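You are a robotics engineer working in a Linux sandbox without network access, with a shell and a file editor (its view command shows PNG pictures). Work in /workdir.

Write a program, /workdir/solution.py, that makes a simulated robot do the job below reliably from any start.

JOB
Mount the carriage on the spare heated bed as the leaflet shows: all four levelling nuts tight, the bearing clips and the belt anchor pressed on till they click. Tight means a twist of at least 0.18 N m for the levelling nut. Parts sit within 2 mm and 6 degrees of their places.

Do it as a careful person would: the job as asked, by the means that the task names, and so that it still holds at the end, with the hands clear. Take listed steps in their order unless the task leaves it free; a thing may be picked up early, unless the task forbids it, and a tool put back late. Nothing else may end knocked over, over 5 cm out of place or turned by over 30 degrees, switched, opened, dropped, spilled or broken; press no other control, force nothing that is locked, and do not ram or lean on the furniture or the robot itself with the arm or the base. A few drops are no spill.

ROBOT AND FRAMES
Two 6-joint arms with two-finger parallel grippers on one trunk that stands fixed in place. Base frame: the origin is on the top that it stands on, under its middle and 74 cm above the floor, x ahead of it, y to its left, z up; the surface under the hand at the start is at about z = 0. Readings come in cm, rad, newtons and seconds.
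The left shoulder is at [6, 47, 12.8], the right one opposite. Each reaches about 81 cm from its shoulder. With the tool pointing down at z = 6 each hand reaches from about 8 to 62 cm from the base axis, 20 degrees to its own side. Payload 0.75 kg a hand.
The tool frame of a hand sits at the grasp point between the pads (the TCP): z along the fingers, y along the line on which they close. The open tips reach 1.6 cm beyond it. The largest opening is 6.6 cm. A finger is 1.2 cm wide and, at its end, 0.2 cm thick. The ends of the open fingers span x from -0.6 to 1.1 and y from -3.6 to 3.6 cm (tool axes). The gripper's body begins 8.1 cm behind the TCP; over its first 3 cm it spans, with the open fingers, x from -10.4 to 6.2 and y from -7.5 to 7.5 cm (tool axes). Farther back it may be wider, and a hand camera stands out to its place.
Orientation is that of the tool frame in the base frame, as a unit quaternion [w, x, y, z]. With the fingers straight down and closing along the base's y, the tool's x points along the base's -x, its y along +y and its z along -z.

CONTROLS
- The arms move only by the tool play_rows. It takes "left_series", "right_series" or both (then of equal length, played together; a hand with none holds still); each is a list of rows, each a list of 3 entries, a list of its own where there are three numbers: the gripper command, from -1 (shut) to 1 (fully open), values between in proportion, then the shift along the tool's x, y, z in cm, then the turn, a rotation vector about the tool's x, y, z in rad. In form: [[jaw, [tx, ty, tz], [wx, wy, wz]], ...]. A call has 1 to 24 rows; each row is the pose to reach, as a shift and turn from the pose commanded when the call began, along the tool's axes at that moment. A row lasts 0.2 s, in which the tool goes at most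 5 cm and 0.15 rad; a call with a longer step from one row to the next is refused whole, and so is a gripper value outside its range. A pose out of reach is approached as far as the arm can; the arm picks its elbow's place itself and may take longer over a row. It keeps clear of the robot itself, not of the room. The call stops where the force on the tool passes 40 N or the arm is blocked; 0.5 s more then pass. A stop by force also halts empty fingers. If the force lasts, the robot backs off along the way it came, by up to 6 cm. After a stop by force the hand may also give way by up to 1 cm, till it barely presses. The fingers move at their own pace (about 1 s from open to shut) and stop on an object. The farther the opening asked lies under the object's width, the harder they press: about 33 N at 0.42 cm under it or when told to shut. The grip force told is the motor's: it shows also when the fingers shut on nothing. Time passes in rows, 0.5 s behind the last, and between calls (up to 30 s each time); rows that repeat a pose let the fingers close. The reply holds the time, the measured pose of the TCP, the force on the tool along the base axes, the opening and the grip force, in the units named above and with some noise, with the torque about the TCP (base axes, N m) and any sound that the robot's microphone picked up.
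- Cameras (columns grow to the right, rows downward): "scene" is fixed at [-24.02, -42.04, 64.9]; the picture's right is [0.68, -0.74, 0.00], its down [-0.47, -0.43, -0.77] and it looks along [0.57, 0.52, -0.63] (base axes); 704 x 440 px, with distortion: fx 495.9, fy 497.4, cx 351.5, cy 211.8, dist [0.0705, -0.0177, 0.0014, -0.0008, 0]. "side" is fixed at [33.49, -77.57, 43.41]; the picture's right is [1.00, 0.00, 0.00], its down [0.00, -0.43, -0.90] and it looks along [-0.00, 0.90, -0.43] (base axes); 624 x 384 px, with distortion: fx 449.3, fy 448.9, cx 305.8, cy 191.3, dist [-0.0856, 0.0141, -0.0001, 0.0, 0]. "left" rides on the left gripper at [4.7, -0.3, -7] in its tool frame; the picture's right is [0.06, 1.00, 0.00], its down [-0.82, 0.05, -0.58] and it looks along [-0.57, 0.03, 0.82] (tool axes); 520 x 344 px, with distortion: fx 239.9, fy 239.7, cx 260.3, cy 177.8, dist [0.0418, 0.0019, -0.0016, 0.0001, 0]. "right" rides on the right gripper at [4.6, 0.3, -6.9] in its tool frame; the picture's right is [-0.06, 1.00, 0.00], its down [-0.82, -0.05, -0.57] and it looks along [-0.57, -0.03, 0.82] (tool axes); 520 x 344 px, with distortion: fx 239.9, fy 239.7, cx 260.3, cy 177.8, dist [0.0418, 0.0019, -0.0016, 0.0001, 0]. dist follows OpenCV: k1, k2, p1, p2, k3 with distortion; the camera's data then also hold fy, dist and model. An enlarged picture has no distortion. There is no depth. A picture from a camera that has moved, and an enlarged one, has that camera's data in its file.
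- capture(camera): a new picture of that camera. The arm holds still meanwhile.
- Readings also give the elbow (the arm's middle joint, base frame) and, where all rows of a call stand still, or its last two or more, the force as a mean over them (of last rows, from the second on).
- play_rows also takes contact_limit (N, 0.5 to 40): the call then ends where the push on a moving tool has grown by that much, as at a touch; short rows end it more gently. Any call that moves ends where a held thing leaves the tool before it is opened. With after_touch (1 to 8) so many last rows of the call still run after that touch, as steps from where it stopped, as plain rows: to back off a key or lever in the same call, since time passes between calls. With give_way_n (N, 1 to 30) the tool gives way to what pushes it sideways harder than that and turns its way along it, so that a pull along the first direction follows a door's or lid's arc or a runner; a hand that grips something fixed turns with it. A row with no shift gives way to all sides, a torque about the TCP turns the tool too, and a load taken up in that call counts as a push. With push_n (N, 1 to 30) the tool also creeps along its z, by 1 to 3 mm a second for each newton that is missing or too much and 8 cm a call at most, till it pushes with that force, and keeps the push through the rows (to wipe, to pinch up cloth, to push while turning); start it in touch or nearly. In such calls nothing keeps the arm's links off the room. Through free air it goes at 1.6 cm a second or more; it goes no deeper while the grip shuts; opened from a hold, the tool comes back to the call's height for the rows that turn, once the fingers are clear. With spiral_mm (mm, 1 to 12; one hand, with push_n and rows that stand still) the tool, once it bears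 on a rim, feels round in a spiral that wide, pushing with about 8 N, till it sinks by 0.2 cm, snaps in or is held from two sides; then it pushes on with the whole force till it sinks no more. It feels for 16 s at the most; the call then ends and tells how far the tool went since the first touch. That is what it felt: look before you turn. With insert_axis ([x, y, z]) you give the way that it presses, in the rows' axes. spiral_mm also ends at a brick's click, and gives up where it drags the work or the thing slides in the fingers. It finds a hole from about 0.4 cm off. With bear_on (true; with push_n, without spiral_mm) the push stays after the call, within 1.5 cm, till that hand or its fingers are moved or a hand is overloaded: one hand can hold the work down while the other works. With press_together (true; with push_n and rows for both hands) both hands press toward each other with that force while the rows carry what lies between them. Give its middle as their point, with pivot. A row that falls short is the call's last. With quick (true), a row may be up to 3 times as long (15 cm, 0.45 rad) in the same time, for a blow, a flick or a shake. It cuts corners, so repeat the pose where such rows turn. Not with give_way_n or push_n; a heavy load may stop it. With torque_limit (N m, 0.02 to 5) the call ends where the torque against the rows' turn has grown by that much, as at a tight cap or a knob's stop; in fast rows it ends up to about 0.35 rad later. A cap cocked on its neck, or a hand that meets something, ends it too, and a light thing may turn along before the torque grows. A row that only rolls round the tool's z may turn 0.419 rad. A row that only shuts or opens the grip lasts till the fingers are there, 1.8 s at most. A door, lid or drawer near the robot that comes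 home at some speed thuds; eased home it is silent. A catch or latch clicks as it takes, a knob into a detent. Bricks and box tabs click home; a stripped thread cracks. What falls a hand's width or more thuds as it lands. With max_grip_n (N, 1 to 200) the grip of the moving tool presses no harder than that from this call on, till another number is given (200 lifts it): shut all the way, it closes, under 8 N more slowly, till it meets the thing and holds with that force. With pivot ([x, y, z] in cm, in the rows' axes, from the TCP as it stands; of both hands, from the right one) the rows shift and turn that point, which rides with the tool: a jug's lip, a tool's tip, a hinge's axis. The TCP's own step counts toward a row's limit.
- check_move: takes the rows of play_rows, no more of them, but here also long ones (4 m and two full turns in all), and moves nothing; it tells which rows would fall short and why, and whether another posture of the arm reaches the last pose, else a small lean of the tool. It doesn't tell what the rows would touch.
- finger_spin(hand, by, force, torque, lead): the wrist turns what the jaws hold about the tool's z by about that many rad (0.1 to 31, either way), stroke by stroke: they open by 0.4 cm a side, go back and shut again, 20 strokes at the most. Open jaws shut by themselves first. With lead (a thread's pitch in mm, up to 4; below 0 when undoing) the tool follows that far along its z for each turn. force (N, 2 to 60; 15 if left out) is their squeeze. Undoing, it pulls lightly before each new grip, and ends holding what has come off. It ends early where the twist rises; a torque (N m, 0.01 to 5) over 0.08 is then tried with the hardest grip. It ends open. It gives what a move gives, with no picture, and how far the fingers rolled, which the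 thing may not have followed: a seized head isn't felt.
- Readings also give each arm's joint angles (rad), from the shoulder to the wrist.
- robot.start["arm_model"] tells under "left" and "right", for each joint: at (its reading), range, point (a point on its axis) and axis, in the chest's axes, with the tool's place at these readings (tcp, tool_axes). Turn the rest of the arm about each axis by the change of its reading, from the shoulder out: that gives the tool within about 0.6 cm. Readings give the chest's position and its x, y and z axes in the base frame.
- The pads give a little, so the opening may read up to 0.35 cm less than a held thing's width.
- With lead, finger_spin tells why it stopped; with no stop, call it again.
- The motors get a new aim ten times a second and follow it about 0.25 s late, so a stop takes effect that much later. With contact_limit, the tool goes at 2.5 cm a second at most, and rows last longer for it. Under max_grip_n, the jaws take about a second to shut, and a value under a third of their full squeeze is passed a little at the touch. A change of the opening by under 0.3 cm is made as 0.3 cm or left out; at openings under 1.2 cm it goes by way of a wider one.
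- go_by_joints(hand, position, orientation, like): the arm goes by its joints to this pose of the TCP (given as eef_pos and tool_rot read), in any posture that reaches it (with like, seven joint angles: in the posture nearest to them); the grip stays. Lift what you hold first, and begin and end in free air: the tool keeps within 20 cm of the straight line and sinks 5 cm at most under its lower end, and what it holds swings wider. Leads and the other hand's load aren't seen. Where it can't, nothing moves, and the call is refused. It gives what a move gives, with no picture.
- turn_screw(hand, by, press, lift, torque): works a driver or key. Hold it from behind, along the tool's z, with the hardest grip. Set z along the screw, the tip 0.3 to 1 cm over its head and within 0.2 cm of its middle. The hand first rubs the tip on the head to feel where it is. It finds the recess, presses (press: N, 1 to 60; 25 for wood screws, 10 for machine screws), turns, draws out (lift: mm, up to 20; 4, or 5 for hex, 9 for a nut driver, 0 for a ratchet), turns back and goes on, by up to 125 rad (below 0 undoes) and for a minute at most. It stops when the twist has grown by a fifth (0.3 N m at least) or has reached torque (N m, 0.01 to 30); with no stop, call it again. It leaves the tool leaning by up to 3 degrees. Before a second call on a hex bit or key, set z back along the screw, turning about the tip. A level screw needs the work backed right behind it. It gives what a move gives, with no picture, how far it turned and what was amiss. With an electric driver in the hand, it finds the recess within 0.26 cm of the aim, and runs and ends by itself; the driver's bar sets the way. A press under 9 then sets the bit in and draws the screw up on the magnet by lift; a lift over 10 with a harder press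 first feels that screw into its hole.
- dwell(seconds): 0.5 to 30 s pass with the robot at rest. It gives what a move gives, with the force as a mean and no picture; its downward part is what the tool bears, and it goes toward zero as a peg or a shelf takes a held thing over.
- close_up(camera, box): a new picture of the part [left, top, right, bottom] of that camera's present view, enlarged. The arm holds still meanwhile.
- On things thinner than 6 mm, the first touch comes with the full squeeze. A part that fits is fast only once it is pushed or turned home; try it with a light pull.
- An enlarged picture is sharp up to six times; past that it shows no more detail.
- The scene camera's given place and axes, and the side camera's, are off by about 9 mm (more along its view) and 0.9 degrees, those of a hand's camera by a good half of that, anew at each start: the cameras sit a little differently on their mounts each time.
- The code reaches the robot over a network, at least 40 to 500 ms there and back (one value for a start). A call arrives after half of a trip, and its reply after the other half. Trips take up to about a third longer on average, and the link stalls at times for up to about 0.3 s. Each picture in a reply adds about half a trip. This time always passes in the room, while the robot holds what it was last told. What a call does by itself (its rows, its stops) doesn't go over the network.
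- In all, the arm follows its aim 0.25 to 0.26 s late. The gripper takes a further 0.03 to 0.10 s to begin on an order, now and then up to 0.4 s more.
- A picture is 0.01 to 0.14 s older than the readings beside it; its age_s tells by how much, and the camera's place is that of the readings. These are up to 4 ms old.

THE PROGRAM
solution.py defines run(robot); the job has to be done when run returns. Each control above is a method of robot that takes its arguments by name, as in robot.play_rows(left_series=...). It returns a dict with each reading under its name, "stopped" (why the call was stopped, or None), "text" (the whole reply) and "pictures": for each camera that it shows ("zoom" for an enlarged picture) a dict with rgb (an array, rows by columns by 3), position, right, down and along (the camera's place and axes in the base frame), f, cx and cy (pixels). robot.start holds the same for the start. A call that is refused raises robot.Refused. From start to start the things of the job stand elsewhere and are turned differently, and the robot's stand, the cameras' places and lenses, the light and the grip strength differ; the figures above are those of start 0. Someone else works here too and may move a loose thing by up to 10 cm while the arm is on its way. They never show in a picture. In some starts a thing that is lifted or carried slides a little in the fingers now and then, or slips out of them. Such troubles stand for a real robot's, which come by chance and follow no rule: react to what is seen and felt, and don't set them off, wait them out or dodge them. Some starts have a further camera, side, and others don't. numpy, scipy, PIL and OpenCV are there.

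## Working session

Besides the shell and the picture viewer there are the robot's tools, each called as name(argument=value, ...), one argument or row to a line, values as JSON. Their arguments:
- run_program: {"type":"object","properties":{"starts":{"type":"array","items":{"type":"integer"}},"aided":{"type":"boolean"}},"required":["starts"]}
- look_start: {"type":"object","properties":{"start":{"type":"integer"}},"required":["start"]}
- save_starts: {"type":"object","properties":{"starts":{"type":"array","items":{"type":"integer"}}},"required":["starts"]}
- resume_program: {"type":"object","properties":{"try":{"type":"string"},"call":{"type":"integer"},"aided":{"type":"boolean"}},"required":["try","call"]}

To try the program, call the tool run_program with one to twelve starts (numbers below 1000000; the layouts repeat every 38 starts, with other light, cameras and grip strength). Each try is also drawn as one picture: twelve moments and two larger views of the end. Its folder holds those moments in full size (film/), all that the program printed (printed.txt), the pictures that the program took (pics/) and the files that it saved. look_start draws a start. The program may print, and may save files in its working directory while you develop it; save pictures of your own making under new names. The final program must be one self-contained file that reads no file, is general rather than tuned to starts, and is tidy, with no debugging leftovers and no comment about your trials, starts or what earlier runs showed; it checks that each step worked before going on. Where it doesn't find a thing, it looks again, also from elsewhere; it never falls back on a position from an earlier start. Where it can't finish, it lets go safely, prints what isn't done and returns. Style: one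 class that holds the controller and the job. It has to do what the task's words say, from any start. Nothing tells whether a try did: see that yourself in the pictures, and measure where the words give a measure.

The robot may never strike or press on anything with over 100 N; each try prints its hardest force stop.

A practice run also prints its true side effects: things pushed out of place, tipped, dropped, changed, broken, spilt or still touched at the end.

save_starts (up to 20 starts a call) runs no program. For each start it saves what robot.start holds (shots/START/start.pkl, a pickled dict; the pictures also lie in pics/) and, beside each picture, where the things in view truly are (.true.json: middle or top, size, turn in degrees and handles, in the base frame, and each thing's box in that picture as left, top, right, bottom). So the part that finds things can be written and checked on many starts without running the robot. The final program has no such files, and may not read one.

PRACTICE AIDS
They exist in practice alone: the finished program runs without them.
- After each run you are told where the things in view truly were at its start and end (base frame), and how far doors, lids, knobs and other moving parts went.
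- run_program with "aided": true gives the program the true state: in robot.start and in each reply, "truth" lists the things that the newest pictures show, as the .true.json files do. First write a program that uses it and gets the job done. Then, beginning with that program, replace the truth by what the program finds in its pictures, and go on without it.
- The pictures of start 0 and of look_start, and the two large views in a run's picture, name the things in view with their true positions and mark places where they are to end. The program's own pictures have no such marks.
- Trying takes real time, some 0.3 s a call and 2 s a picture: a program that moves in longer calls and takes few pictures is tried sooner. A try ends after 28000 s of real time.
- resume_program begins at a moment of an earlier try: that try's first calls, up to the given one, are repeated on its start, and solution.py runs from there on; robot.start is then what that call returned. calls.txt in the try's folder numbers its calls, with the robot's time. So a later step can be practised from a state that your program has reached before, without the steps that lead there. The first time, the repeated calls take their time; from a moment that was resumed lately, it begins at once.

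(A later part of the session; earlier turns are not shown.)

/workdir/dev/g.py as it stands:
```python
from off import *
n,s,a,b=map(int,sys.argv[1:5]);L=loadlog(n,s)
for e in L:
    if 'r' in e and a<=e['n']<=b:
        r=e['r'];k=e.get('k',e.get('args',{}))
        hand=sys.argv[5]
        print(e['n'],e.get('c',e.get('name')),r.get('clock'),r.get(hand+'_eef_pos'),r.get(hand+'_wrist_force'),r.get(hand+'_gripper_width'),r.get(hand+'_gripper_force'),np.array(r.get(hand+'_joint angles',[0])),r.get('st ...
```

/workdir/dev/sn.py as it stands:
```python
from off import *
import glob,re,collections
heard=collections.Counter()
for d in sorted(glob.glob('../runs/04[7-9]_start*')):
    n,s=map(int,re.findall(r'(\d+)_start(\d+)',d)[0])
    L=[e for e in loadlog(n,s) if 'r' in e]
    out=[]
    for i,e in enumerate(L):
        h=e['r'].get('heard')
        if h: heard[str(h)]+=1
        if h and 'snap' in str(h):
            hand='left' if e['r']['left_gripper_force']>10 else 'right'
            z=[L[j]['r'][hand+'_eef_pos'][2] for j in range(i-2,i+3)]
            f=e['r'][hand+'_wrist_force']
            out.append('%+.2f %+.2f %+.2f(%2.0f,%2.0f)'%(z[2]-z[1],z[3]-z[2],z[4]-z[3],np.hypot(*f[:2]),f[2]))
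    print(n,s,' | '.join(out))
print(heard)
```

```bash
cd /workdir && sed -n 855,880p runs/049_start221/dev.txt | cut -c1-200; cd dev; python g.py 049 221 1985 2010 right | cut -c1-200;  python g.py 049 221 1985 2010 left | cut -c1-200
```

```text
[1816 3328s]   feel -0.08 0.00 [18.19 -0.07] [-1.0, 7.2, -0.7]
[1819 3332s] picked clip [18.25 -0.29  0.02] [0.06 0.   2.34] 2.76 left (0, 90) [0. 0. 0.] [-0.12  0.24 -0.06]
[1825 3345s] held 0.55
[1825 3345s] gauge 0.86/189 [ 0.05  0.02  0.09 -0.11  0.1  -0.32] [0.06 0.   2.34] [-0.35 -0.06]
[1828 3349s] held 0.67
[1828 3349s] gauge 0.75/153 [ 0.05  0.05  0.03 -0.09  0.23 -0.27] [-0.11  0.04  2.21] [-0.38  0.9 ]
[1829 3349s] held 0.67
[1829 3349s] gauge 0.68/110 [ 0.03  0.06  0.03 -0.09  0.23 -0.27] [-0.07  0.01  2.11] [-0.79 -0.27]
[1829 3349s]   trim [ 0.13 -0.16  0.84]
[1830 3352s]   trim [-0.06  0.02  0.3 ]
[1831 3354s]   trim [-0.01  0.   -0.18]
[1833 3357s]   feel 0.39 0.02 [38.46 13.7 ] [-2.6, 4.1, -0.1]
[1834 3358s]   feel 0.32 0.20 [38.46 13.67] [-2.2, 0.8, 1.5]
[1835 3360s]   feel 0.31 0.44 [38.46 13.67] [-3.1, 3.5, 3.8]
[1835 3360s] stop 0.49 [0.   0.06] [-0.17 -0.05 -0.49]
[1838 3363s] held 0.69
[1838 3363s] gauge 0.76/145 [ 0.02  0.05  0.03 -0.03  0.22 -0.26] [-0.06  0.03  2.14] [-1.22  0.89]
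[1839 3363s] held 0.64
[1839 3363s] gauge 0.71/118 [ 0.    0.05  0.02 -0.03  0.22 -0.25] [-0.07  0.    2.1 ] [-1.26 -0.4 ]
[1839 3363s]   trim [ 0.16 -0.15  0.41]
[1840 3366s]   trim [ 0.12 -0.05  0.18]
[1841 3368s]   trim [-0.04 -0.08 -0.37]
[1842 3369s]   trim [-0.05 -0.1   0.23]
[1843 3371s]   trim [-0.09 -0.06  0.24]
[1844 3373s]   trim [ 0.04  0.01 -0.12]
[1846 3376s]   feel 0.62 0.00 [38.52 13.47] [-2.3, 2.1, 2.8]
1985 play_rows 3634.8 [18.34, 1.66, 10.23] [0.9, 1.2, 2.7] 3.81 0.1 [ 1.33  0.57  0.    1.16 -0.01  1.45 -0.66] None None
1986 play_rows 3636.5 [18.26, 1.6, 6.63] [1.1, 2.7, 3.2] 3.81 0.1 [ 1.33  0.6   0.    1.23 -0.01  1.35 -0.65] None None
1987 close_up None None None None None [0] None None
1988 play_rows 3639.1 [18.17, 1.59, 9.75] [-0.2, -1.4, -3.8] 3.81 0.0 [ 1.33  0.57  0.    1.17 -0.01  1.44 -0.65] None None
1989 play_rows 3643.8 [18.34, 1.33, 9.78] [0.8, 4.7, -1.9] 3.81 0.1 [ 1.32  0.56  0.    1.18 -0.    1.44  0.79] None None
1990 play_rows 3648.5 [18.45, 1.23, 9.95] [0.9, 3.1, -1.3] 3.81 0.2 [ 1.32  0.56  0.    1.19 -0.01  1.43  2.38] None None
1991 play_rows 3650.1 [18.23, 1.31, 6.89] [0.6, 2.3, 2.3] 3.81 0.1 [ 1.33  0.58  0.    1.25 -0.01  1.34  2.39] None None
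1992 close_up None None None None None [0] None None
1993 play_rows 3652.8 [18.31, 1.23, 4.62] [0.7, 2.7, 2.1] 3.81 0.2 [ 1.33  0.61  0.    1.28 -0.02  1.28  2.38] None None
1994 close_up None None None None None [0] None None
1995 play_rows 3655.4 [18.34, 1.14, 10.02] [0.1, -0.9, -3.5] 3.81 0.1 [ 1.33  0.56  0.    1.19 -0.02  1.43  2.37] None None
1996 play_rows 3659.3 [36.82, -21.48, 16.8] [5.6, 4.7, 1.2] 3.81 0.1 [ 0.69  0.18  0.    1.54 -0.01  1.46  1.25] None None
1997 play_rows 3663.2 [33.0, -47.13, 19.52] [5.6, 0.8, 2.1] 3.81 0.0 [ 0.   -0.26  0.    1.95 -0.01  1.49  0.01] None None
1998 play_rows 3666.9 [32.91, -47.15, 19.49] [3.8, 0.1, 1.1] 3.81 0.1 [ 0.   -0.26  0.    1.96 -0.01  1.49  0.01] None None
1999 play_rows 3670.4 [32.85, -47.17, 19.5] [2.9, 0.0, 0.8] 3.81 0.0 [ 0.   -0.26  0.    1.96 -0.01  1.49  0.01] None None
2000 play_rows 3672.2 [32.83, -47.18, 19.5] [3.9, 0.3, 0.0] 3.81 0.2 [ 0.   -0.26  0.    1.96 -0.01  1.49  0.01] None None
2001 close_up None None None None None [0] None None
2002 play_rows 3674.8 [32.8, -47.18, 19.5] [2.9, 0.1, -0.4] 3.81 0.1 [ 0.   -0.26  0.    1.96 -0.01  1.49  0.01] None None
2003 close_up None None None None None [0] None None
2004 play_rows 3677.4 [32.78, -47.18, 19.5] [3.0, -1.1, -0.3] 3.81 0.2 [ 0.   -0.26  0.    1.96 -0.01  1.49  0.01] None None
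2005 play_rows 3679.6 [32.77, -47.19, 19.5] [2.5, -0.5, 0.2] 3.81 0.0 [ 0.   -0.26  0.    1.96 -0.01  1.49  0.01] None None
2006 capture None None None None None [0] None None
2007 play_rows 3685.3 [32.74, -47.19, 19.53] [2.1, 0.1, -0.4] 3.81 0.0 [ 0.   -0.26  0.    1.96 -0.01  1.49  0.01] None None
2008 capture None None None None None [0] None None
2009 play_rows 3688.3 [32.73, -47.2, 19.54] [2.1, -0.1, 1.0] 3.81 0.0 [-0.   -0.26  0.    1.96 -0.01  1.49  0.01] None None
2010 capture None None None None None [0] None None
1985 play_rows 3634.8 [33.56, 46.76, 20.03] [1.9, 0.0, 0.3] 3.36 0.1 [ 0.02 -0.27  0.    1.95 -0.01  1.47 -0.06] None None
1986 play_rows 3636.5 [33.56, 46.74, 20.04] [0.4, -0.4, -1.6] 3.36 0.1 [ 0.02 -0.27  0.    1.95 -0.01  1.47 -0.07] None None
1987 close_up None None None None None [0] None None
1988 play_rows 3639.1 [33.55, 46.75, 20.06] [1.0, 0.3, -0.6] 3.36 0.0 [ 0.02 -0.27  0.    1.95 -0.01  1.47 -0.07] None None
1989 play_rows 3643.8 [33.54, 46.76, 20.08] [0.8, -0.1, -1.1] 3.36 0.1 [ 0.01 -0.27  0.    1.95 -0.01  1.47 -0.07] None None
1990 play_rows 3648.5 [33.52, 46.79, 20.1] [0.3, -0.8, -0.6] 3.36 0.1 [ 0.01 -0.27  0.    1.95 -0.01  1.47 -0.07] None None
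1991 play_rows 3650.1 [33.52, 46.79, 20.11] [-0.1, -0.1, -0.6] 3.36 0.0 [ 0.01 -0.27  0.    1.95 -0.01  1.47 -0.07] None None
1992 close_up None None None None None [0] None None
1993 play_rows 3652.8 [33.53, 46.8, 20.12] [0.6, -0.7, -0.4] 3.36 0.1 [ 0.01 -0.27  0.    1.95 -0.01  1.47 -0.07] None None
1994 close_up None None None None None [0] None None
1995 play_rows 3655.4 [33.53, 46.8, 20.13] [-0.2, -0.3, -0.8] 3.36 0.1 [ 0.01 -0.27  0.    1.95 -0.01  1.47 -0.07] None None
1996 play_rows 3659.3 [33.53, 46.8, 20.14] [0.5, -0.1, -0.2] 3.36 0.1 [ 0.01 -0.27  0.    1.95 -0.01  1.47 -0.07] None None
1997 play_rows 3663.2 [33.53, 46.81, 20.14] [0.6, -0.4, -0.4] 3.36 0.1 [ 0.01 -0.27  0.    1.95 -0.01  1.47 -0.07] None None
1998 play_rows 3666.9 [35.67, 23.88, 16.74] [-4.1, 2.9, -1.0] 3.78 0.1 [ 0.67  0.07  0.    1.68 -0.01  1.39  0.07] None None
1999 play_rows 3670.4 [17.69, 1.78, 10.03] [-1.4, 6.5, -1.6] 3.78 0.0 [ 1.32  0.42  0.    1.41 -0.01  1.31  0.2 ] None None
2000 play_rows 3672.2 [17.5, 1.99, 6.56] [0.9, -1.6, 2.0] 3.78 0.1 [ 1.33  0.45  0.    1.48 -0.01  1.21  0.19] None None
2001 close_up None None None None None [0] None None
2002 play_rows 3674.8 [17.81, 1.78, 4.58] [0.9, -0.5, 2.8] 3.78 0.0 [ 1.32  0.49  0.    1.49 -0.01  1.17  0.18] None None
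2003 close_up None None None None None [0] None None
2004 play_rows 3677.4 [17.9, 1.82, 9.81] [-0.3, 0.2, -3.0] 3.78 0.1 [ 1.32  0.43  0.    1.41 -0.01  1.31  0.19] None None
2005 play_rows 3679.6 [15.57, 6.4, 20.68] [0.9, 0.6, -2.8] 3.78 0.1 [ 1.34  0.2   0.    1.38 -0.01  1.57  0.21] None None
2006 capture None None None None None [0] None None
2007 play_rows 3685.3 [52.86, 28.58, 22.91] [-9.2, 3.1, -4.0] 3.78 0.1 [ 0.38  0.5   0.    0.86 -0.02  1.71  0.7 ] None None
2008 capture None None None None None [0] None None
2009 play_rows 3688.3 [43.86, 27.91, 22.88] [6.8, -3.4, 2.8] 3.78 0.2 [ 0.47  0.23  0.    1.27 -0.01  1.65  0.79] None None
2010 capture None None None None None [0] None None
```

```bash
cd /workdir && cat src/b_shapes.py; cat dev/fs.py; sed -i "s#'../runs/04\[7-9\]_start\*'#'/workdir/runs/04[7-9]_start*'#" dev/sn.py; sed -n 1,60p dev/off.py
```

```text
# --------------------------------------------------------------------------------- shapes

COLOURS = {"wood": (190, 135, 85), "nest": (225, 175, 105), "bed": (190, 40, 55), "black": (50, 48, 48),
           "steel": (170, 165, 160), "hole": (35, 20, 15), "spacer": (125, 48, 35), "nut": (235, 200, 50),
           "clip": (230, 105, 25), "anchor": (55, 85, 190), "bearing": (175, 170, 160)}
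MATERIALS = list(COLOURS)
# The table's (log red/green, log blue/green) in a camera with no cast, and each material's stretch counted from that.
WOOD = np.array([0.29, -0.41])
CHROMA = {"wood": [(-0.03, 0.06), (0.03, -0.09)], "bed": [(0.3, 0.44), (1.3, 0.57)],
          "spacer": [(0.36, 0.12), (0.62, -0.12)], "nut": [(-0.2, -0.48), (-0.05, -1.58)],
          "clip": [(0.16, -0.13), (0.5, -0.98)], "anchor": [(-0.35, 0.82), (-0.9, 1.27)],
          "bearing": [(-0.16, 0.22), (-0.3, 0.44)]}
HUES = list(CHROMA)


def box(xs, ys, zs, material):
    """A solid is a convex prism: its base polygon, the way to its other end, and its material."""
    (x0, x1), (y0, y1) = sorted(xs), sorted(ys)
    base = [(x0, y0, zs[0]), (x1, y0, zs[0]), (x1, y1, zs[0]), (x0, y1, zs[0])]
    return np.array(base, float), np.array([0, 0, zs[1] - zs[0]], float), material


def cylinder(x, y, radius, zs, material, sides=24):
    angles = (np.arange(sides) + 0.5) * 2 * np.pi / sides
    radius *= 1 + (np.pi / sides) ** 2 / 3
    base = np.c_[x + radius * np.cos(angles), y + radius * np.sin(angles), np.full(sides, zs[0])]
    return base, np.array([0, 0, zs[1] - zs[0]], float), material


def moved(frame, solids):
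    return [(apply(frame, base), frame[:3, :3] @ way, material) for base, way, material in solids]


def nest_solids():
    """The nest in which the bed lies loose, from the middle of the bed's top; x runs along the long side."""
    solids = [box((-12.47, 12.47), (-9.97, 9.97), (-1.05, -0.3), "nest")]
    for a, b in CORNERS:
        solids += [cylinder(11.8 * a, 9.3 * b, 0.4, (-0.3, -0.25), "steel", 16),
                   box((6.03 * a, 9.47 * a), (8.57 * b, 9.77 * b), (-0.3, 0.25), "nest"),
                   box((11.07 * a, 12.27 * a), (4.03 * b, 6.97 * b), (-0.3, 0.25), "nest")]
    return solids


def carriage_solids():
    """The carriage, from the middle of its plate's top. Of its steel parts only the tops show: their sides mirror."""
    plate = (-0.4, 0)
    solids = [box((-4, 4), (-1.4, 1.4), plate, "black"), box((-0.79, 0.79), (-0.49, 0.49), (0.8, 0.88), "steel")]
    for a in (-1, 1):
        solids += [box((-11.1, 11.1), (6.4 * a, 8.6 * a), plate, "black"),
                   box((3.5 * a, 6.9 * a), (-7, 7), plate, "black")]
    for (x, y), a in product(CRADLES, (-1, 1)):
        solids += [box((x + 0.81 * a, x + 1.09 * a), (y - 1.19, y + 1.19), (0.74, 0.78), "steel"),
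                   box((x - 1.08, x + 1.08), (y + 1.26 * a, y + 1.49 * a), (0.3, 0.34), "steel")]
        solids += [box((x + 1.15 * a, x + 1.47 * a), (y + 0.88 * b, y + 1.2 * b), (0.48, 0.52), "steel")
                   for b in (-1, 1)]
    return solids


def bearing_solids():
    solids = [cylinder(0, 0, 0.75, (-1.17, 1.17), "bearing"), cylinder(0, 0, 0.6, (-1.18, 1.18), "hole", 16)]
    solids += [cylinder(0, 0, 0.755, (z - 0.06, z + 0.06), "hole") for z in (-RING, RING)]
    return moved(shift(z=0.75) @ turn(X, np.pi / 2), solids)


BED_HEIGHT, STUD_HEIGHT, RING = 1.1, 3.6, 0.8
STUDS = [(10 * a, 7.5 * b) for a, b in CORNERS]
CRADLES = [(5.2 * a, 3.4 * b) for a, b in CORNERS]
# The small parts are drawn from the middle of their underside, as they sit in the assembly.
SOLIDS = {
    "nest": nest_solids(),
    "bed": [box((-10.97, 10.97), (-8.47, 8.47), (-0.3, 0), "bed")]
    + [cylinder(x, y, 0.2, (0, STUD_HEIGHT - 0.2), "steel", 12) for x, y in STUDS],
    "carriage": carriage_solids(),
    "spacer": [cylinder(0, 0, 0.8, (0.05, 1.75), "spacer"), cylinder(0, 0, 0.225, (0, 1.77), "hole", 16)],
    "nut": [cylinder(0, 0, 1.68, (0.01, 0.99), "nut"), cylinder(0, 0, 0.39, (0.005, 0.995), "wood", 16),
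            cylinder(0, 0, 0.235, (0, 1), "hole", 16)],
    "bearing": bearing_solids(),
    "clip": [box((-1.44, 1.44), (-0.8, 0.8), (1.6, 1.88), "clip")]
    + [box((1.15 * a, 1.44 * a), (-0.8, 0.8), (0, 1.6), "clip") for a in (-1, 1)],
    "anchor": [box((-1.24, 1.24), (-0.94, 0.94), (0.005, 1.48), "anchor"),
               box((-0.9, 0.9), (-0.61, 0.61), (0, 0.5), "hole")]
    + [box((0.165 * a, 1.24 * a), (-0.94, 0.94), (1.48, 2.18), "anchor") for a in (-1, 1)],
}


def shape(solids, backdrop=()):
    """Faces and edges of some solids. Those of the backdrop only hide them or lie behind them."""
    every = list(solids) + list(backdrop)
    faces = max(len(base) for base, _, _ in every) + 2
    normals, offsets = np.zeros((len(every), faces, 3)), np.ones((len(every), faces))
    starts, ends, owners, middles = [], [], [], []
    for k, (base, way, _) in enumerate(every):
        n, following, middle = len(base), np.roll(base, -1, 0), base.mean(0) + way / 2
        outward = unit(np.r_[np.cross(following - base, way), [-way, way]])
        anchors = np.r_[base, [base[0], base[0] + way]]
        outward *= np.sign(((anchors - middle) * outward).sum(1))[:, None]
        normals[k, :n + 2], offsets[k, :n + 2] = outward, (outward * anchors).sum(1)
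        middles.append(middle)
        if k < len(solids):
            i = np.arange(n)
            starts += [base, base + way, base]
            ends += [following, following + way, base + way]
            owners += [np.c_[np.full(n, k), i, other] for other in (np.full(n, n), np.full(n, n + 1), (i - 1) % n)]
    return Record(normals=normals, offsets=offsets, starts=np.concatenate(starts), ends=np.concatenate(ends),
                  owners=np.concatenate(owners), middles=np.array(middles),
                  materials=np.array([MATERIALS.index(solid[2]) for solid in every] + [0]))


def cast(body, eye, points):
    """The solid (-1 for none) that the ray to each point meets first, and the shade of that face."""
    rays = (points - eye).astype(np.float32)
    slope = (rays @ body.normals.reshape(-1, 3).T.astype(np.float32)).reshape(len(rays), *body.offsets.shape)
    slope[slope == 0] = 1e-9
    depth = (body.offsets - body.normals @ eye).astype(np.float32) / slope
    entries = np.where(slope < 0, depth, 0)
    near, far = entries.max(2), np.where(slope > 0, depth, 1e9).min(2)
    faces = body.normals[np.arange(len(body.normals)), entries.argmax(2)]
    # Seen at a slant, the sides of the black plate mirror the bed below, as if they weren't there.
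    slanted = ((faces * unit(rays)[:, None]).sum(2) > -0.6) & (faces[..., 2] < 0.5)
    mirrors = slanted & (body.materials[:-1] == MATERIALS.index("black")) & (MATERIALS.index("bed") in body.materials)
    near = np.where((near > 0) & (near < far) & ~mirrors, near, np.inf)
    solid, ray = near.argmin(1), np.arange(len(rays))
    hit, upward = np.isfinite(near[ray, solid]), faces[ray, solid, 2]
    return np.where(hit, solid, -1), np.where(hit, 0.55 + 0.45 * np.clip(upward, 0, 1), 1)


def subset(record, chosen):
    return Record(**{name: values[chosen] for name, values in vars(record).items()})


def corners_of(solids):
    return np.concatenate([np.r_[base, base + way] for base, way, _ in solids])


def resting(kind, rotation, righted=None):
    """A way for a part to lie: its pose over the point of the floor under its middle.

    A part that has tipped over has a rest to which a quarter turn rights it, and a side that then comes on top.
    """
    corners = apply(rotation, corners_of(SOLIDS[kind]))
    low, high = corners.min(0), corners.max(0)
    frame = shift(*-(low + high)[:2] / 2, -low[2]) @ rotation
    solids = moved(frame, SOLIDS[kind])
    size = high - low
    is_round = abs(size[0] - size[1]) < 0.02
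    top = righted and (rotation @ inv(righted.frame))[:3, 2]
    return Record(frame=frame, size=size, round=is_round, body=shape(solids), solids=solids, righted=righted,
                  side=righted and round(np.arctan2(top[1], top[0]) / DEG) % 360,
                  blocks=[((0, 0), size[0] / 2, size[2]) if is_round else (size[:2] / 2, 0, size[2])],
                  hulls=[corners_of([solid]) for solid in solids if solid[2] != "hole"])


def rests(kind):
    """All ways for a part to lie, the upright one first."""
    upright = resting(kind, np.eye(4))
    on_side = resting(kind, turn(X, np.pi / 2), upright)
    ways = [upright, on_side, resting(kind, turn(Y, np.pi / 2), upright), resting(kind, turn(X, np.pi), on_side)]
    return ways[:{"nut": 1, "spacer": 2, "bearing": 2}.get(kind)]


RESTS = {kind: rests(kind) for kind in ("spacer", "nut", "bearing", "clip", "anchor")}
TOOTH = (np.array([(1.49, -0.22, 0.01), (1.7, -0.085, 0.01), (1.7, 0.085, 0.01), (1.49, 0.22, 0.01)]),
         np.array([0, 0, 0.98]), "nut")
TOOTH_ANGLE = 2 * np.pi / 14
TOOTHED_NUT = shape([cylinder(0, 0, 1.53, (0.011, 0.989), "nut", 28)] + SOLIDS["nut"][1:]
                    + [moved(turn(Z, k * TOOTH_ANGLE), [TOOTH])[0] for k in range(14)])
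# The carriage is held by its post, so that is the size which a grip has to reckon with.
CARRIAGE = Record(size=np.array([1.6, 1, 0.9]), round=False, righted=None, body=shape(SOLIDS["carriage"]),
                  solids=SOLIDS["carriage"], blocks=[((11.1, 8.6), 0, 0), ((6.7, 4.9), 0, 0.9)],
                  hulls=[corners_of([solid]) for solid in SOLIDS["carriage"]])
from off import *
a=sys.argv;n,s=int(a[1]),int(a[2]);calls=[int(x) for x in a[3].split(',')] if len(a)>3 else None
if calls is None: print([(e['n'],e['hand'][0]) for e in loadlog(n,s) if e.get('tag')=='look'])
else: fitsheet(n,s,calls,int(a[4]) if len(a)>4 else 2,float(a[5]) if len(a)>5 else 1.3,draw=len(a)<7)
import sys,os,glob,pickle,json; os.chdir('/workdir'); sys.path.insert(0,'/workdir/dev')
from job import *
from sheet import sheet
np.set_printoptions(precision=2,suppress=True,linewidth=200)
def rundir(n,s=None): return glob.glob('/workdir/runs/%03d_start%s*'%(n,'' if s is None else s))[0] if s is None else '/workdir/runs/%03d_start%d'%(n,s)
def loadlog(n,s=None):
    d=rundir(n,s);L=pickle.load(open(d+'/log.pkl','rb'));F=sorted([f for f in glob.glob(d+'/pics/*.png') if not os.path.basename(f).startswith('000')],key=lambda f:int(os.path.basename(f).split('_')[0]))
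    E=[e for e in L if e.get('r',{}).get('pictures')]
    for e,f in zip(E[::-1],F[::-1]): e['file']=f
    return L
def picture(d,e):
    (c,p),=e['r']['pictures'].items();p=dict(p);p['rgb']=cv2.imread(e['file'])[...,::-1];return p
def views(n,s=None,only=None):
    d=rundir(n,s);L=loadlog(n,s);out=[]
    for a,b in zip(L,L[1:]):
        if b.get('tag')=='look' and (only is None or b['n'] in only):
            v=make_view(picture(d,a),b['wood']);v.pose,v.tool,v.joints,v.n,v.hand,v.bed,v.width=b['pose'],b['tool'],b['joints'],b['n'],b['hand'],b['bed'],b['width']
            hulls=[(hull+(0,b['width']/2,0))*(1,side,1) for hull in FINGER_HULLS for side in(-1,1)]
            v.free=1-silhouette(v,v.tool,hulls,3);out.append(v)
    return out
def show(v,k=1,mask=True):
    im=cv2.resize(v.image[...,::-1],None,fx=k,fy=k,interpolation=cv2.INTER_CUBIC).clip(0,255);im=(255*(im/255.)**.8).astype(np.uint8)
    if mask: cv2.drawContours(im,cv2.findContours(cv2.resize(v.free,None,fx=k,fy=k,interpolation=0),1,1)[0],-1,(255,255,0),1)
    return im
def dots(im,v,fit,k):
    if fit.count:
        r=edge_errors(v,fit.pose,fit.edges)
        for p,e in zip(project(v,fit.pose,fit.edges.points),r): cv2.circle(im,tuple(np.round(((p+.5)*k-.5)*16).astype(int)),16,(0,255,0) if abs(e)<max(1,v.focal[0]/500) else (255,0,255),-1,cv2.LINE_AA,4)
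def hueim(v):
    hue_mask(v,'wood');c=np.array([(90,130,170),(120,0,255),(0,0,130),(0,255,255),(0,130,255),(255,0,0),(230,230,230),(0,0,0)],np.uint8)
    return c[v.hues]*v.free[...,None]
def truth(s):
    d={}
    for c in('scene','side','left','right'):
        for t in json.load(open(f'/workdir/shots/{s%38}/pics/000_{c}.true.json'))['things']: d[t['name'],tuple(t['centre'])]=t
    return list(d.values())
def fitsheet(n,s,calls,cols=2,k=1.5,out='/workdir/v/a.png',draw=True):
    L=loadlog(n,s);ims=[]
    for v in views(n,s,calls):
        im=show(v,k,False)
        for e in L:
            if draw and e.get('tag')=='fit' and e['view']==v.n: dots(im,v,Record(**e),k)
        cv2.putText(im,'%d '%v.n+' '.join('%.2f/%d'%(e['score'],e['count']) for e in L if e.get('tag')=='fit' and e['view']==v.n)[:70],(5,20),0,.6,(255,255,255),2)
        ims.append(im)
    sheet(ims,out,cols)
def wire(im,v,frame,solids,k,col=(0,255,0)):
    for base,way,m in solids:
        for ring in (base,base+way):
            P=np.concatenate([np.linspace(a,b,6) for a,b in zip(ring,np.roll(ring,-1,0))])
            cv2.polylines(im,[np.round(((project(v,frame,P)+.5)*k-.5)*16).astype(np.int32)],True,col,1,cv2.LINE_AA,4)
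def mock(bed,V=None):
    j=Assembler.__new__(Assembler);j.say=print;j.bed=bed;j.parts=[];j.mounted=[];j.far_edge=np.full(len(GRID),bed[0,3]+18)
    j.arms={h:Record(errors=np.zeros(len(ARM_SPREAD)),command=None,opening=6.6,held=None,fingers=None,sightings=[]) for h in SIDE}
    if V: j.take_stock(V)
    return j
```

```bash
cd /workdir/dev && python fs.py 049 221 1946,1950,1952,1987,1992,1994,2001,2003,2047,2052,2054,2061 4 0.75 
```

```text
(no output)
```

View /workdir/v/a.png

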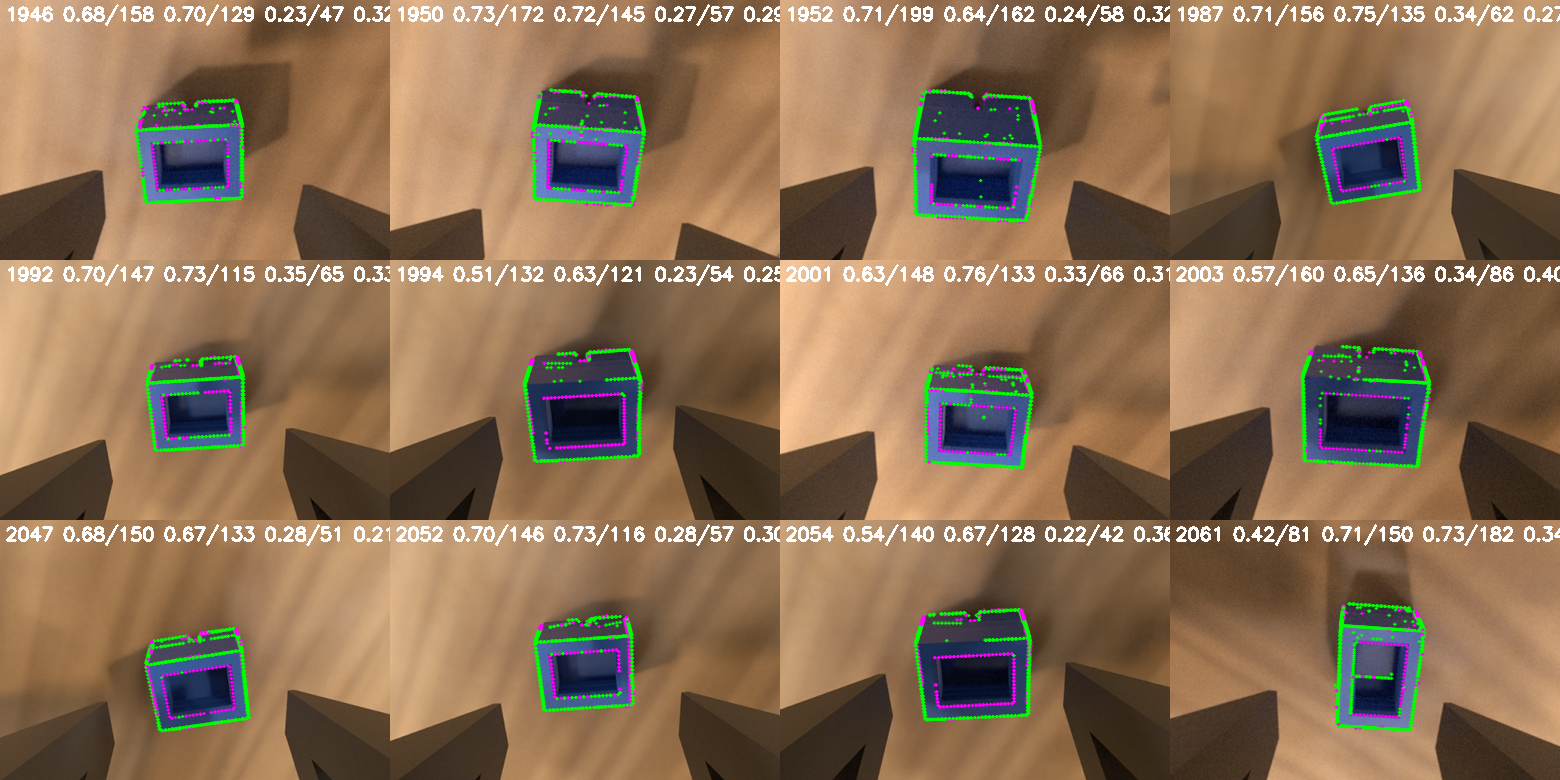

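```bash
cd /workdir/dev && OMP_NUM_THREADS=1 python sn.py
```

```text
47 141 -0.08 +0.01 +0.00( 6,23) | -0.09 -0.01 +0.01( 8,20) | -0.09 -0.01 +0.13( 1,20) | -0.09 +0.00 +0.01( 3,16) | -0.10 +0.00 +0.00( 9,16)
47 153 -0.09 -0.02 +0.00( 9,18) | -0.08 -0.01 +0.00( 7,26) | -0.11 -0.02 +0.00( 8,21) | -0.11 -0.03 +0.01(13,24) | -0.10 -0.02 +0.00( 8,14)
47 200 -0.09 +0.05 -0.01(11,22) | -0.08 +0.04 +0.01(11,25) | -0.09 +0.00 +0.00(17,25) | -0.08 +0.04 +0.00( 6,18) | -0.08 +0.04 +0.00( 9,19)
47 201 -0.11 +0.02 +0.00( 7,18) | -0.09 +0.02 +0.02( 7,26) | -0.11 +0.02 +0.00( 5,21) | -0.07 +0.03 +0.00( 9,25) | -0.09 +0.02 +0.00( 4,17)
47 202 -0.01 -0.08 +0.00( 9,24) | -0.09 +0.01 +0.00( 9,25) | -0.12 +0.01 +0.00(10,23) | -0.08 +0.01 +0.00(11,23) | -0.11 +0.00 +0.00( 5,17)
47 204 
47 205 -0.07 +0.02 -0.01( 7,19) | -0.10 +0.02 +0.00( 7,24) | -0.08 +0.05 -0.01( 5,20) | -0.11 +0.03 +0.00( 9,25) | -0.09 +0.02 +0.00(10,22)
47 206 -0.07 +0.01 +0.01(11,24) | -0.11 +0.01 +0.00( 3,22) | -0.13 +0.00 -0.01( 6,18) | -0.06 +0.02 +0.00(10,30) | -0.09 +0.00 +0.01( 5,21)
47 207 -0.01 -0.08 +0.00( 2,20) | -0.10 +0.01 +0.00( 2,22) | -0.12 +0.00 +0.00( 4,17) | -0.05 +0.00 +0.01( 3,22) | -0.08 +0.00 +0.01( 3,22)
47 208 -0.13 -0.03 +0.01( 3,21) | -0.06 -0.04 +0.00( 6,26) | -0.09 -0.01 +0.01( 3,18) | -0.12 -0.03 +0.00( 8,27) | -0.09 -0.04 +0.00( 9,23)
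47 209 -0.07 -0.04 +0.01(15,27) | -0.10 -0.03 +0.01( 3,20) | -0.08 +0.00 +0.00( 2,-3) | -0.09 -0.03 +0.01( 2,28) | -0.11 -0.02 +0.00( 3,19)
47 210 -0.10 +0.06 -0.02(18,27) | -0.14 +0.03 +0.01(13,21) | -0.10 +0.00 +0.00( 2,20) | -0.08 +0.04 +0.00(10,22) | -0.11 +0.02 +0.00(10,19)
48 204 -0.09 +0.02 +0.00(12,24) | -0.07 +0.01 +0.01( 5,23) | -0.08 +0.04 +0.00( 5,25) | -0.10 +0.02 +0.01( 7,22) | -0.08 +0.00 +0.00(10,24)
48 211 -0.09 +0.02 +0.01( 4,20) | -0.13 +0.02 +0.02( 4,21)
48 212 -0.09 +0.00 +0.00( 5,23) | -0.08 +0.00 +0.00( 5,27) | -0.09 +0.01 -0.01(24,23) | -0.07 +0.00 +0.00( 5,21) | -0.11 +0.00 +0.00( 2,21)
48 213 -0.09 -0.02 +0.00(10,24) | -0.10 -0.01 +0.00( 5,24) | -0.11 +0.02 +0.11(13,26) | -0.06 -0.02 +0.01( 7,19) | -0.08 -0.02 +0.00( 5,20)
48 214 -0.10 +0.11 -0.02( 8,29) | -0.07 -0.03 +0.01( 3,24) | -0.10 +0.03 +0.00(15,16) | -0.09 -0.02 +0.01( 7,24) | -0.07 -0.03 +0.01( 1,17)
48 215 -0.13 +0.00 +0.00( 6,21) | -0.10 -0.01 +0.00( 6,21) | -0.06 -0.01 +0.00( 7,21) | -0.02 -0.07 +0.01( 9,17) | -0.09 -0.01 +0.01( 4,18)
48 216 -0.10 -0.02 +0.00( 1,18) | -0.08 -0.02 +0.00( 4,21) | -0.07 +0.01 +0.00(10,25) | -0.08 -0.01 +0.00( 1,22) | -0.11 -0.02 +0.00( 2,20)
48 217 -0.09 +0.00 +0.00( 4,20) | -0.09 +0.00 +0.00( 6,22) | -0.09 -0.01 +0.01(23,22) | -0.10 +0.00 +0.00( 5,25) | -0.10 +0.00 +0.00( 4,19)
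48 218 -0.08 +0.00 +0.00( 9,24) | -0.10 +0.01 +0.00( 9,27) | -0.10 +0.01 +0.00( 3,22) | -0.10 +0.01 +0.00( 8,20) | -0.09 +0.00 +0.00( 9,21)
48 219 -0.10 +0.04 +0.01( 8,20) | -0.07 +0.04 +0.00(11,21) | -0.10 +0.03 +0.01(11,25) | -0.10 +0.07 +0.00(13,28) | -0.08 +0.02 +0.00( 9,11)
48 220 -0.07 +0.01 +0.01( 5,22) | -0.07 +0.02 +0.00( 4,25) | -0.09 +0.02 +0.00( 4,22) | -0.11 +0.02 +0.00( 5,21) | -0.11 +0.01 +0.00( 4,20)
48 221 -0.10 +0.01 +0.00(10,25) | -0.07 +0.01 +0.03( 4,20) | -0.09 +0.00 +0.01( 1,16) | -0.10 +0.00 +0.00( 6,18) | -0.12 +0.00 +0.00( 6,16)
49 211 -0.14 +0.02 +0.00( 3,19) | -0.11 +0.02 +0.01( 5,21) | -0.10 +0.02 +0.01( 7,25) | -0.09 +0.02 +0.01( 6,27) | -0.09 +0.01 +0.01( 4,13)
49 221 -0.13 +0.01 +0.00(13,24) | -0.07 +0.01 +0.00( 7,22) | -0.09 +0.00 +0.01(14,19) | -0.02 +0.10 +0.00(18,20)
49 222 -0.08 +0.08 -0.05(10,25) | -0.09 +0.01 +0.00( 2,23) | -0.10 +0.00 +0.00(28,26) | -0.09 +0.02 +0.00( 5,25) | -0.08 +0.01 +0.01( 6,22)
49 223 -0.10 +0.03 -0.04( 4,19) | -0.09 -0.05 +0.01( 2,22) | -0.11 +0.01 +0.00( 7,20) | -0.11 -0.04 +0.00( 3,26) | -0.10 +0.00 +0.01( 3,18)
49 224 -0.10 +0.03 +0.00(11,30) | -0.08 +0.03 +0.00( 8,29) | -0.11 +0.00 +0.00( 2,-2) | -0.09 +0.03 +0.00(12,29) | -0.11 +0.02 -0.01( 5,19)
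49 225 -0.12 +0.02 +0.00( 2,14) | -0.07 +0.03 +0.01( 7,31) | -0.08 +0.01 +0.01(11,23) | -0.10 +0.03 +0.01( 3,28) | -0.08 +0.03 +0.00( 5,24)
49 226 -0.10 +0.02 +0.00(17,27) | -0.09 +0.01 +0.00( 9,19) | -0.09 +0.15 +0.08( 9,21) | -0.09 +0.03 +0.00(11,23) | -0.10 +0.02 +0.00(10,22)
49 227 -0.08 +0.03 +0.00(15,29) | -0.10 +0.02 +0.01(10,25) | -0.09 +0.01 +0.00(26,23) | -0.08 +0.03 +0.00(11,20) | -0.09 +0.02 +0.00( 8,16)
49 228 -0.08 +0.04 -0.01( 4,23) | -0.10 +0.03 +0.00( 4,27) | -0.06 +0.00 +0.00( 1,-2) | -0.12 +0.03 +0.00( 6,21) | -0.12 +0.03 +0.01( 6,23)
49 229 -0.11 -0.02 +0.00( 2,26) | -0.08 +0.08 +0.03( 2,24) | -0.10 -0.03 +0.01( 5,25) | -0.07 -0.02 +0.00( 0,20) | -0.12 -0.01 +0.02( 2,15)
49 230 -0.10 +0.01 +0.00( 8,22) | -0.10 +0.01 +0.01( 9,24) | -0.09 +0.01 +0.00(11,24) | -0.10 +0.01 +0.00( 8,25) | -0.08 +0.01 +0.00( 7,24)
49 231 -0.10 +0.03 +0.00( 3,21) | -0.09 +0.02 +0.00( 4,16) | -0.10 +0.04 +0.00(17,24) | -0.10 +0.02 +0.00( 8,27) | -0.08 +0.02 +0.00( 4,22)
Counter({'snap': 171, 'pop': 1})
```

```bash
cd /workdir && grep -h "found \(anchor\|clip\)" runs/0[3-4]*/dev.txt | awk '{print $4,$(NF-2),$(NF-1),$NF}' | sort | uniq -c; grep -l "found \(anchor\|clip\)" runs/0*/dev.txt; cat src/c_vision.py | sed -n 1,260p
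```

```text
      5 anchor [2.18 1.88 2.48]
     26 anchor [2.48 1.88 2.18]
     26 clip 1.88 1.6 ]
      5 clip [1.88 1.6 2.88]
      5 clip [2.88 1.6 1.88]
runs/041_start0/dev.txt
runs/041_start1/dev.txt
runs/049_start221/dev.txt


# --------------------------------------------------------------------------------- vision

FINGER_EDGE = np.array([(1.8, 2.08, -3), (0.85, 0.12, 1.6), (0.85, 0, 1.6), (-0.16, 0, 1.6), (-1.8, 0.45, -3)])
FINGER_HULLS = [np.r_[FINGER_EDGE, [(-3, 0.8, -6.5), (2.4, 3.3, -6), (-2, 4, -6)]],
                np.array(list(product((-2, 2.3), (0.7, 5), (-3.3, -6))))]
GRID = np.arange(-90.0, 91)
OVEREXPOSED = 248


def level_grid(axis):
    """Points on the table whose x and y both run through some values."""
    return np.stack(np.broadcast_arrays(axis[:, None], axis, 0), -1)


def make_view(picture, wood=WOOD):
    axes = np.array([picture["right"], picture["down"], picture["along"]], float).T
    image = picture["rgb"].astype(np.float32)
    lens = picture.get("dist")
    return Record(image=image, wood=wood, free=np.ones(image.shape[:2], np.uint8),
                  focal=np.array([picture["f"], picture.get("fy", picture["f"])]),
                  centre=np.array([picture["cx"], picture["cy"]]),
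                  lens=np.zeros(5) if lens is None else np.array(lens, float),
                  pose=pose(Rotation.from_matrix(axes).as_matrix(), picture["position"]))


def project(view, frame, points):
    """Pixels of points that are given in a frame."""
    seen = apply(inv(view.pose) @ frame, points)
    x, y = np.moveaxis(np.clip(seen[..., :2] / np.maximum(seen[..., 2:], 1e-3), -4, 4), -1, 0)
    k1, k2, p1, p2, k3 = view.lens
    r = np.minimum(x * x + y * y, 2)
    gain = 1 + r * (k1 + r * (k2 + r * k3))
    bent = [x * gain + 2 * p1 * x * y + p2 * (r + 2 * x * x), y * gain + p1 * (r + 2 * y * y) + 2 * p2 * x * y]
    return np.stack(bent, -1) * view.focal + view.centre


def to_level(view, pixels, height):
    """Where the rays through some pixels come down to a height; far away if they never do."""
    flat = (np.array(pixels, float) - view.centre) / view.focal
    flat = cv2.undistortPoints(flat.reshape(-1, 1, 2), np.eye(3), view.lens)[:, 0]
    rays, eye = np.c_[flat, np.ones(len(flat))] @ view.pose[:3, :3].T, view.pose[:3, 3]
    return eye + rays * ((height - eye[2]) / np.minimum(rays[:, 2:], -1e-3))


def shows(view, pixels):
    """Which pixels lie inside the picture and are not behind the hand."""
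    rows, columns = view.free.shape
    u, v = np.moveaxis(np.round(pixels).astype(int), -1, 0)
    inside = (u > 2) & (u < columns - 3) & (v > 2) & (v < rows - 3)
    return inside & (view.free[np.clip(v, 0, rows - 1), np.clip(u, 0, columns - 1)] > 0)


def sample(image, pixels):
    pixels = pixels.astype(np.float32)
    return cv2.remap(image, pixels[..., 0], pixels[..., 1], cv2.INTER_LINEAR, borderMode=cv2.BORDER_REPLICATE)


def silhouette(view, frame, hulls, margin=0):
    mask = np.zeros_like(view.free)
    for points in hulls:
        hull = cv2.convexHull(np.round(project(view, frame, points) * 16).astype(np.int32))
        cv2.fillConvexPoly(mask, hull, 1, shift=4)
    return cv2.dilate(mask, np.ones((2 * margin + 1,) * 2))


def log_chroma(colours):
    logs = np.log(colours + 6)
    return np.stack([logs[..., 0] - logs[..., 1], logs[..., 2] - logs[..., 1]], -1)


def table_chroma(view, bed):
    """Samples of the table's colour from round the bed, where it is neither overexposed nor dark."""
    cells = level_grid(np.arange(-20, 20.1, 0.5))
    pixels = project(view, bed @ shift(z=-BED_HEIGHT), cells)
    colours = sample(view.image, pixels)[shows(view, pixels) & (beside(cells, (12.5, 10)) > 1.5)]
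    return log_chroma(colours[(colours[:, 0] > 70) & (colours[:, 0] < OVEREXPOSED)])


def hue_distances(view, colours):
    """How far colours lie from each material of CHROMA."""
    chroma = (log_chroma(colours) - view.wood).astype(np.float32)[..., None, :]
    start, end = np.array(list(CHROMA.values()), np.float32).transpose(1, 0, 2)
    # A part is pale only where it shines; in the shade such a colour is wood that the part lights up.
    shade = np.clip(np.log(np.percentile(view.image[::4, ::4, 0], 75) / (colours[..., 0] + 6)), 0, 1)[..., None]
    burnt = colours[..., None, :2] > OVEREXPOSED
    along = ((chroma - start) * (end - start)).sum(-1) / length(end - start) ** 2
    along = np.clip(along, 0.7 * shade * np.equal(HUES, "clip"),
                    1 + (shade - 0.4 * burnt[..., 0]) * np.equal(HUES, "wood"))
    miss = chroma - start - along[..., None] * (end - start)
    # An overexposed red or green may truly be brighter than it reads.
    return length(np.where(burnt & (miss * (1, -1) < 0), 0.25 * miss, miss))


def hue_mask(view, name):
    """The pixels that have a material's colour."""
    if not hasattr(view, "hues"):
        distances = hue_distances(view, cv2.GaussianBlur(view.image, (0, 0), 0.8))
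        view.hues = np.where(distances.min(2) < 0.3, distances.argmin(2), -1)
    return (view.hues == HUES.index(name)).astype(np.uint8) & view.free


def paper_mask(view):
    """The pixels of wide white things."""
    wood, green = hue_mask(view, "wood") > 0, view.image[..., 1]
    white = hue_mask(view, "bearing") & (green > (1.25 * np.median(green[wood]) if wood.any() else 150))
    size = 2 * int(0.6 * view.focal[0] / view.pose[2, 3]) + 1
    white = cv2.morphologyEx(white, cv2.MORPH_CLOSE, np.ones((3, 3)))
    return cv2.dilate(cv2.morphologyEx(white, cv2.MORPH_OPEN, np.ones((size, size))), np.ones((5, 5)))


def outline(view, frame, body, spacing=5):
    """Marks, some pixels apart, on those edges of a shape that show as a clean step in colour."""
    eye = apply(inv(frame), view.pose[:3, 3])
    solid, first, second = body.owners.T
    front = body.normals @ eye > body.offsets
    crease = np.abs(body.normals[solid, first, 2] - body.normals[solid, second, 2]) > 0.7
    edges = np.flatnonzero((front[solid, first] != front[solid, second]) | (front[solid, first] & crease))
    starts, ways = body.starts[edges], body.ends[edges] - body.starts[edges]
    counts = np.ceil(length(ways) / length(starts + ways / 2 - eye) * view.focal[0] / spacing).astype(int)
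    shares = np.concatenate([(np.arange(n) + 0.5) / n for n in counts])
    starts, ways, solid = (np.repeat(values, counts, 0) for values in (starts, ways, solid[edges]))
    marks = Record(points=starts + shares[:, None] * ways, along=unit(ways), solid=solid)
    marks = subset(marks, shows(view, project(view, frame, marks.points)))
    if not len(marks.points):
        return marks
    marks.out = unit(np.cross(marks.along, marks.points - eye))
    marks.out *= np.where(((marks.points - body.middles[marks.solid]) * marks.out).sum(1) < 0, -1, 1)[:, None]
    step = 2 / view.focal[0] * length(marks.points - eye)[:, None] * marks.out
    hits, shades = zip(*[cast(body, eye, marks.points + k * step) for k in (-1, -0.1, 0.1, 1)])
    material = body.materials[np.array(hits)]
    colour = np.array(list(COLOURS.values()))[material] * np.array(shades)[..., None]
    marks.inner, marks.outer, marks.contrast = material[1], material[2], unit(colour[1] - colour[2])
    mirror = (marks.inner == MATERIALS.index("bearing")) & (marks.outer != MATERIALS.index("hole"))
    return subset(marks, (hits[1] == marks.solid) & ~mirror & (length(colour[1] - colour[2]) > 45)
                  & (length(colour[0] - colour[1]) < 30) & (length(colour[2] - colour[3]) < 30))


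def find_edges(view, frame, marks, reach):
    """Looks across each mark of an outline, up to reach pixels far, for the step that it predicts."""
    pixels = project(view, frame, marks.points)
    tangent = unit(project(view, frame, marks.points + 0.01 * marks.along) - pixels)
    normal = tangent[:, ::-1] * (1, -1)
    normal *= np.sign(((project(view, frame, marks.points + 0.01 * marks.out) - pixels) * normal).sum(1))[:, None]
    steps = np.arange(-reach - 2.5, reach + 2.51, 0.5)
    grid = pixels[:, None] + steps[:, None] * normal[:, None]
    profile = sum(sample(view.image, grid + k * tangent[:, None]) for k in (-1, 0, 1)) / 3
    change = (profile[:, 2:-6] + profile[:, 3:-5] - profile[:, 5:-3] - profile[:, 6:-2]) / 3
    strength = (change * marks.contrast[:, None]).sum(2)
    weight = np.tile(np.exp(-0.5 * (steps[4:-4] / reach) ** 2), (len(pixels), 1))
    for name in ("spacer", "nut", "clip", "anchor"):
        rim = (marks.inner == MATERIALS.index(name)) & (marks.inner != marks.outer)
        if rim.any():
            distances = hue_distances(view, profile[rim])
            lead = np.delete(distances, HUES.index(name), -1).min(-1) - distances[..., HUES.index(name)]
            member = np.clip(0.5 + lead / 0.3, 0, 1)
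            strength[rim] = length(change[rim])
            weight[rim] *= np.clip(2 * (member[:, :-8] - member[:, 8:]), 0, 1)
    # The black plate ends where red begins, be it in the shade; a step from one red to another is a shadow's edge.
    over_bed = (marks.inner == MATERIALS.index("black")) & (marks.outer == MATERIALS.index("bed"))
    red, green = np.moveaxis(profile[over_bed, :-8, :2], -1, 0)
    strength[over_bed] = np.maximum(change[over_bed, :, 1], 0) - change[over_bed, :, 0]
    weight[over_bed] *= np.clip(1.5 - 5 * (red - green) / (red + green + 20), 0, 1)
    before, peak, after = strength[:, :-2], strength[:, 1:-1], strength[:, 2:]
    merit = np.where((peak >= before) & (peak > after), peak * weight[:, 1:-1], 0)
    best = np.arange(len(pixels)), merit.argmax(1)
    bend = np.minimum(before[best] - 2 * peak[best] + after[best], -1e-6)
    found = pixels + (steps[5:-5][best[1]] + 0.25 * (before[best] - after[best]) / bend)[:, None] * normal
    visible = shows(view, pixels)
    edges = Record(points=marks.points, pixels=found, normal=normal, inner=marks.inner)
    return subset(edges, visible & shows(view, found) & (merit[best] > 3)), visible.sum()


def edge_errors(view, frame, edges):
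    return ((project(view, frame, edges.points) - edges.pixels) * edges.normal).sum(1)


def track(view, marks_from, prior, spread, reaches=(6, 3, 2), start=None):
    """Fits a pose to a picture by its outline. The spread tells how sure the prior is, in its own axes."""
    frame, stiffness = prior if start is None else start, np.diag(1 / np.array(spread, float) ** 2)
    for reach in reaches:
        marks = marks_from(frame)
        edges, visible = find_edges(view, frame, marks, reach) if len(marks.points) else (marks, 0)
        if len(edges.points) < 6:
            return Record(pose=prior, score=0, count=0)
        slopes = jacobian(lambda step: edge_errors(view, frame @ twist(step), edges), np.zeros(6))
        errors, step = edge_errors(view, frame, edges), np.zeros(6)
        for rounds in range(1, 7):
            scale = max(reach / 2 / rounds, 0.6)
            weights = 1 / (1 + ((errors + slopes @ step) / scale) ** 2) ** 2
            information = slopes.T @ (weights[:, None] * slopes)
            pull = slopes.T @ (weights * errors) + stiffness @ untwist(inv(prior) @ frame)
            step = -np.linalg.solve(information + stiffness, pull)
        frame = frame @ twist(step)
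    count = (np.abs(edge_errors(view, frame, edges)) < max(1, view.focal[0] / 500)).sum()
    return Record(pose=frame, score=count / visible, count=count, information=information, edges=edges)


def track_shape(view, body, prior, spread, reaches=(6, 3, 2), start=None):
    return track(view, lambda frame: outline(view, frame, body), prior, spread, reaches, start)


def track_part(view, kind, body, prior, spread, reaches):
    """Fits a part. A nut is fitted as a disc first, and then by its teeth, however they stand."""
    fit = track_shape(view, body, prior, spread, reaches)
    if kind == "nut":
        spins = turn(Z, np.arange(4) * TOOTH_ANGLE / 4)
        fits = [track_shape(view, TOOTHED_NUT, prior @ spin, (*spread[:5], 0.2), (5, 3, 2), fit.pose @ spin)
                for spin in spins]
        fit = max(fits, key=lambda fit: fit.count)
        fit.pose = fit.pose @ turn(Z, -heading(inv(prior) @ fit.pose))
    return fit


def find_bearing(view, frame, standing):
    """Searches round a pose for the two dark rings of a lying bearing, or for the dark end of a standing one.

    Gives the pose at which they show best, or None.
    """
    pixel = length(frame[:3, 3] - view.pose[:3, 3]) / view.focal[0]
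    grey = np.log(cv2.GaussianBlur(view.image.mean(2), (0, 0), 0.035 / pixel) + 10)
    steps, top = np.arange(-1.2, 1.2, 0.06), np.array([0, 0, 2.4 if standing else 1.3])
    offsets = np.array(list(product(steps, steps, [0])))
    middles = project(view, frame, offsets + top) - project(view, frame, top)
    best = None, 0.15
    for angle in [0] if standing else np.arange(-90, 90, 5) * DEG:
        if standing:
            lines = [top + radius * turn(Z, np.arange(12) * 30 * DEG)[:, :3, 0] for radius in (0.5, 0.69, 0.69)]
        else:
            eye = apply(inv(frame @ turn(Z, angle)), view.pose[:3, 3])
            arc = np.arctan2(eye[0], eye[2] - 0.75) + np.linspace(-1, 1, 6)
            lines = [[(0.75 * np.sin(a), y + aside, 0.75 + 0.75 * np.cos(a)) for a in arc for y in (-RING, RING)]
                     for aside in (0, -0.15, 0.15)]
        lines = project(view, frame @ turn(Z, angle), lines)
        dark, left, right = (sample(grey, middles[:, None] + line) for line in lines)
        darker = np.clip(np.minimum(left, right) - dark, -0.1, 0.7).reshape(len(offsets), -1, 2).mean(1).min(1)
        if darker.max() > best[1]:
            best = frame @ shift(*offsets[darker.argmax()]) @ turn(Z, angle), darker.max()
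    return best[0]


def finger_marks(opening, eye):
    """The outline of the dark fingertips, as the hand's camera sees it."""
    points, along, away = [], [], []
    for side, (first, last, count, out) in product((-1, 1), ((0, 1, 14, 1), (2, 3, 6, -1), (4, 3, 14, -1))):
        start, end = (FINGER_EDGE[[first, last]] + (0, opening / 2, 0)) * (1, side, 1)
        points += list(np.linspace(start, end, count + 2)[1:-1])
        along += [unit(end - start)] * count
        away += [(max(out, 0), side * out, max(out, 0))] * count
    points, along = np.array(points), np.array(along)
    out = unit(np.cross(along, points - eye))
    black = np.full(len(points), MATERIALS.index("black"))
    return Record(points=points, along=along, out=out * np.sign((out * away).sum(1))[:, None], inner=black,
                  outer=0 * black, contrast=np.tile(-unit(np.array([1, 0.6, 0.4])), (len(points), 1)))


def bed_rim(view):
    """Pixels on the border of the biggest red patch, save where the picture or a finger cuts it off."""
    mask = cv2.morphologyEx(hue_mask(view, "bed"), cv2.MORPH_OPEN, np.ones((3, 3)))
```

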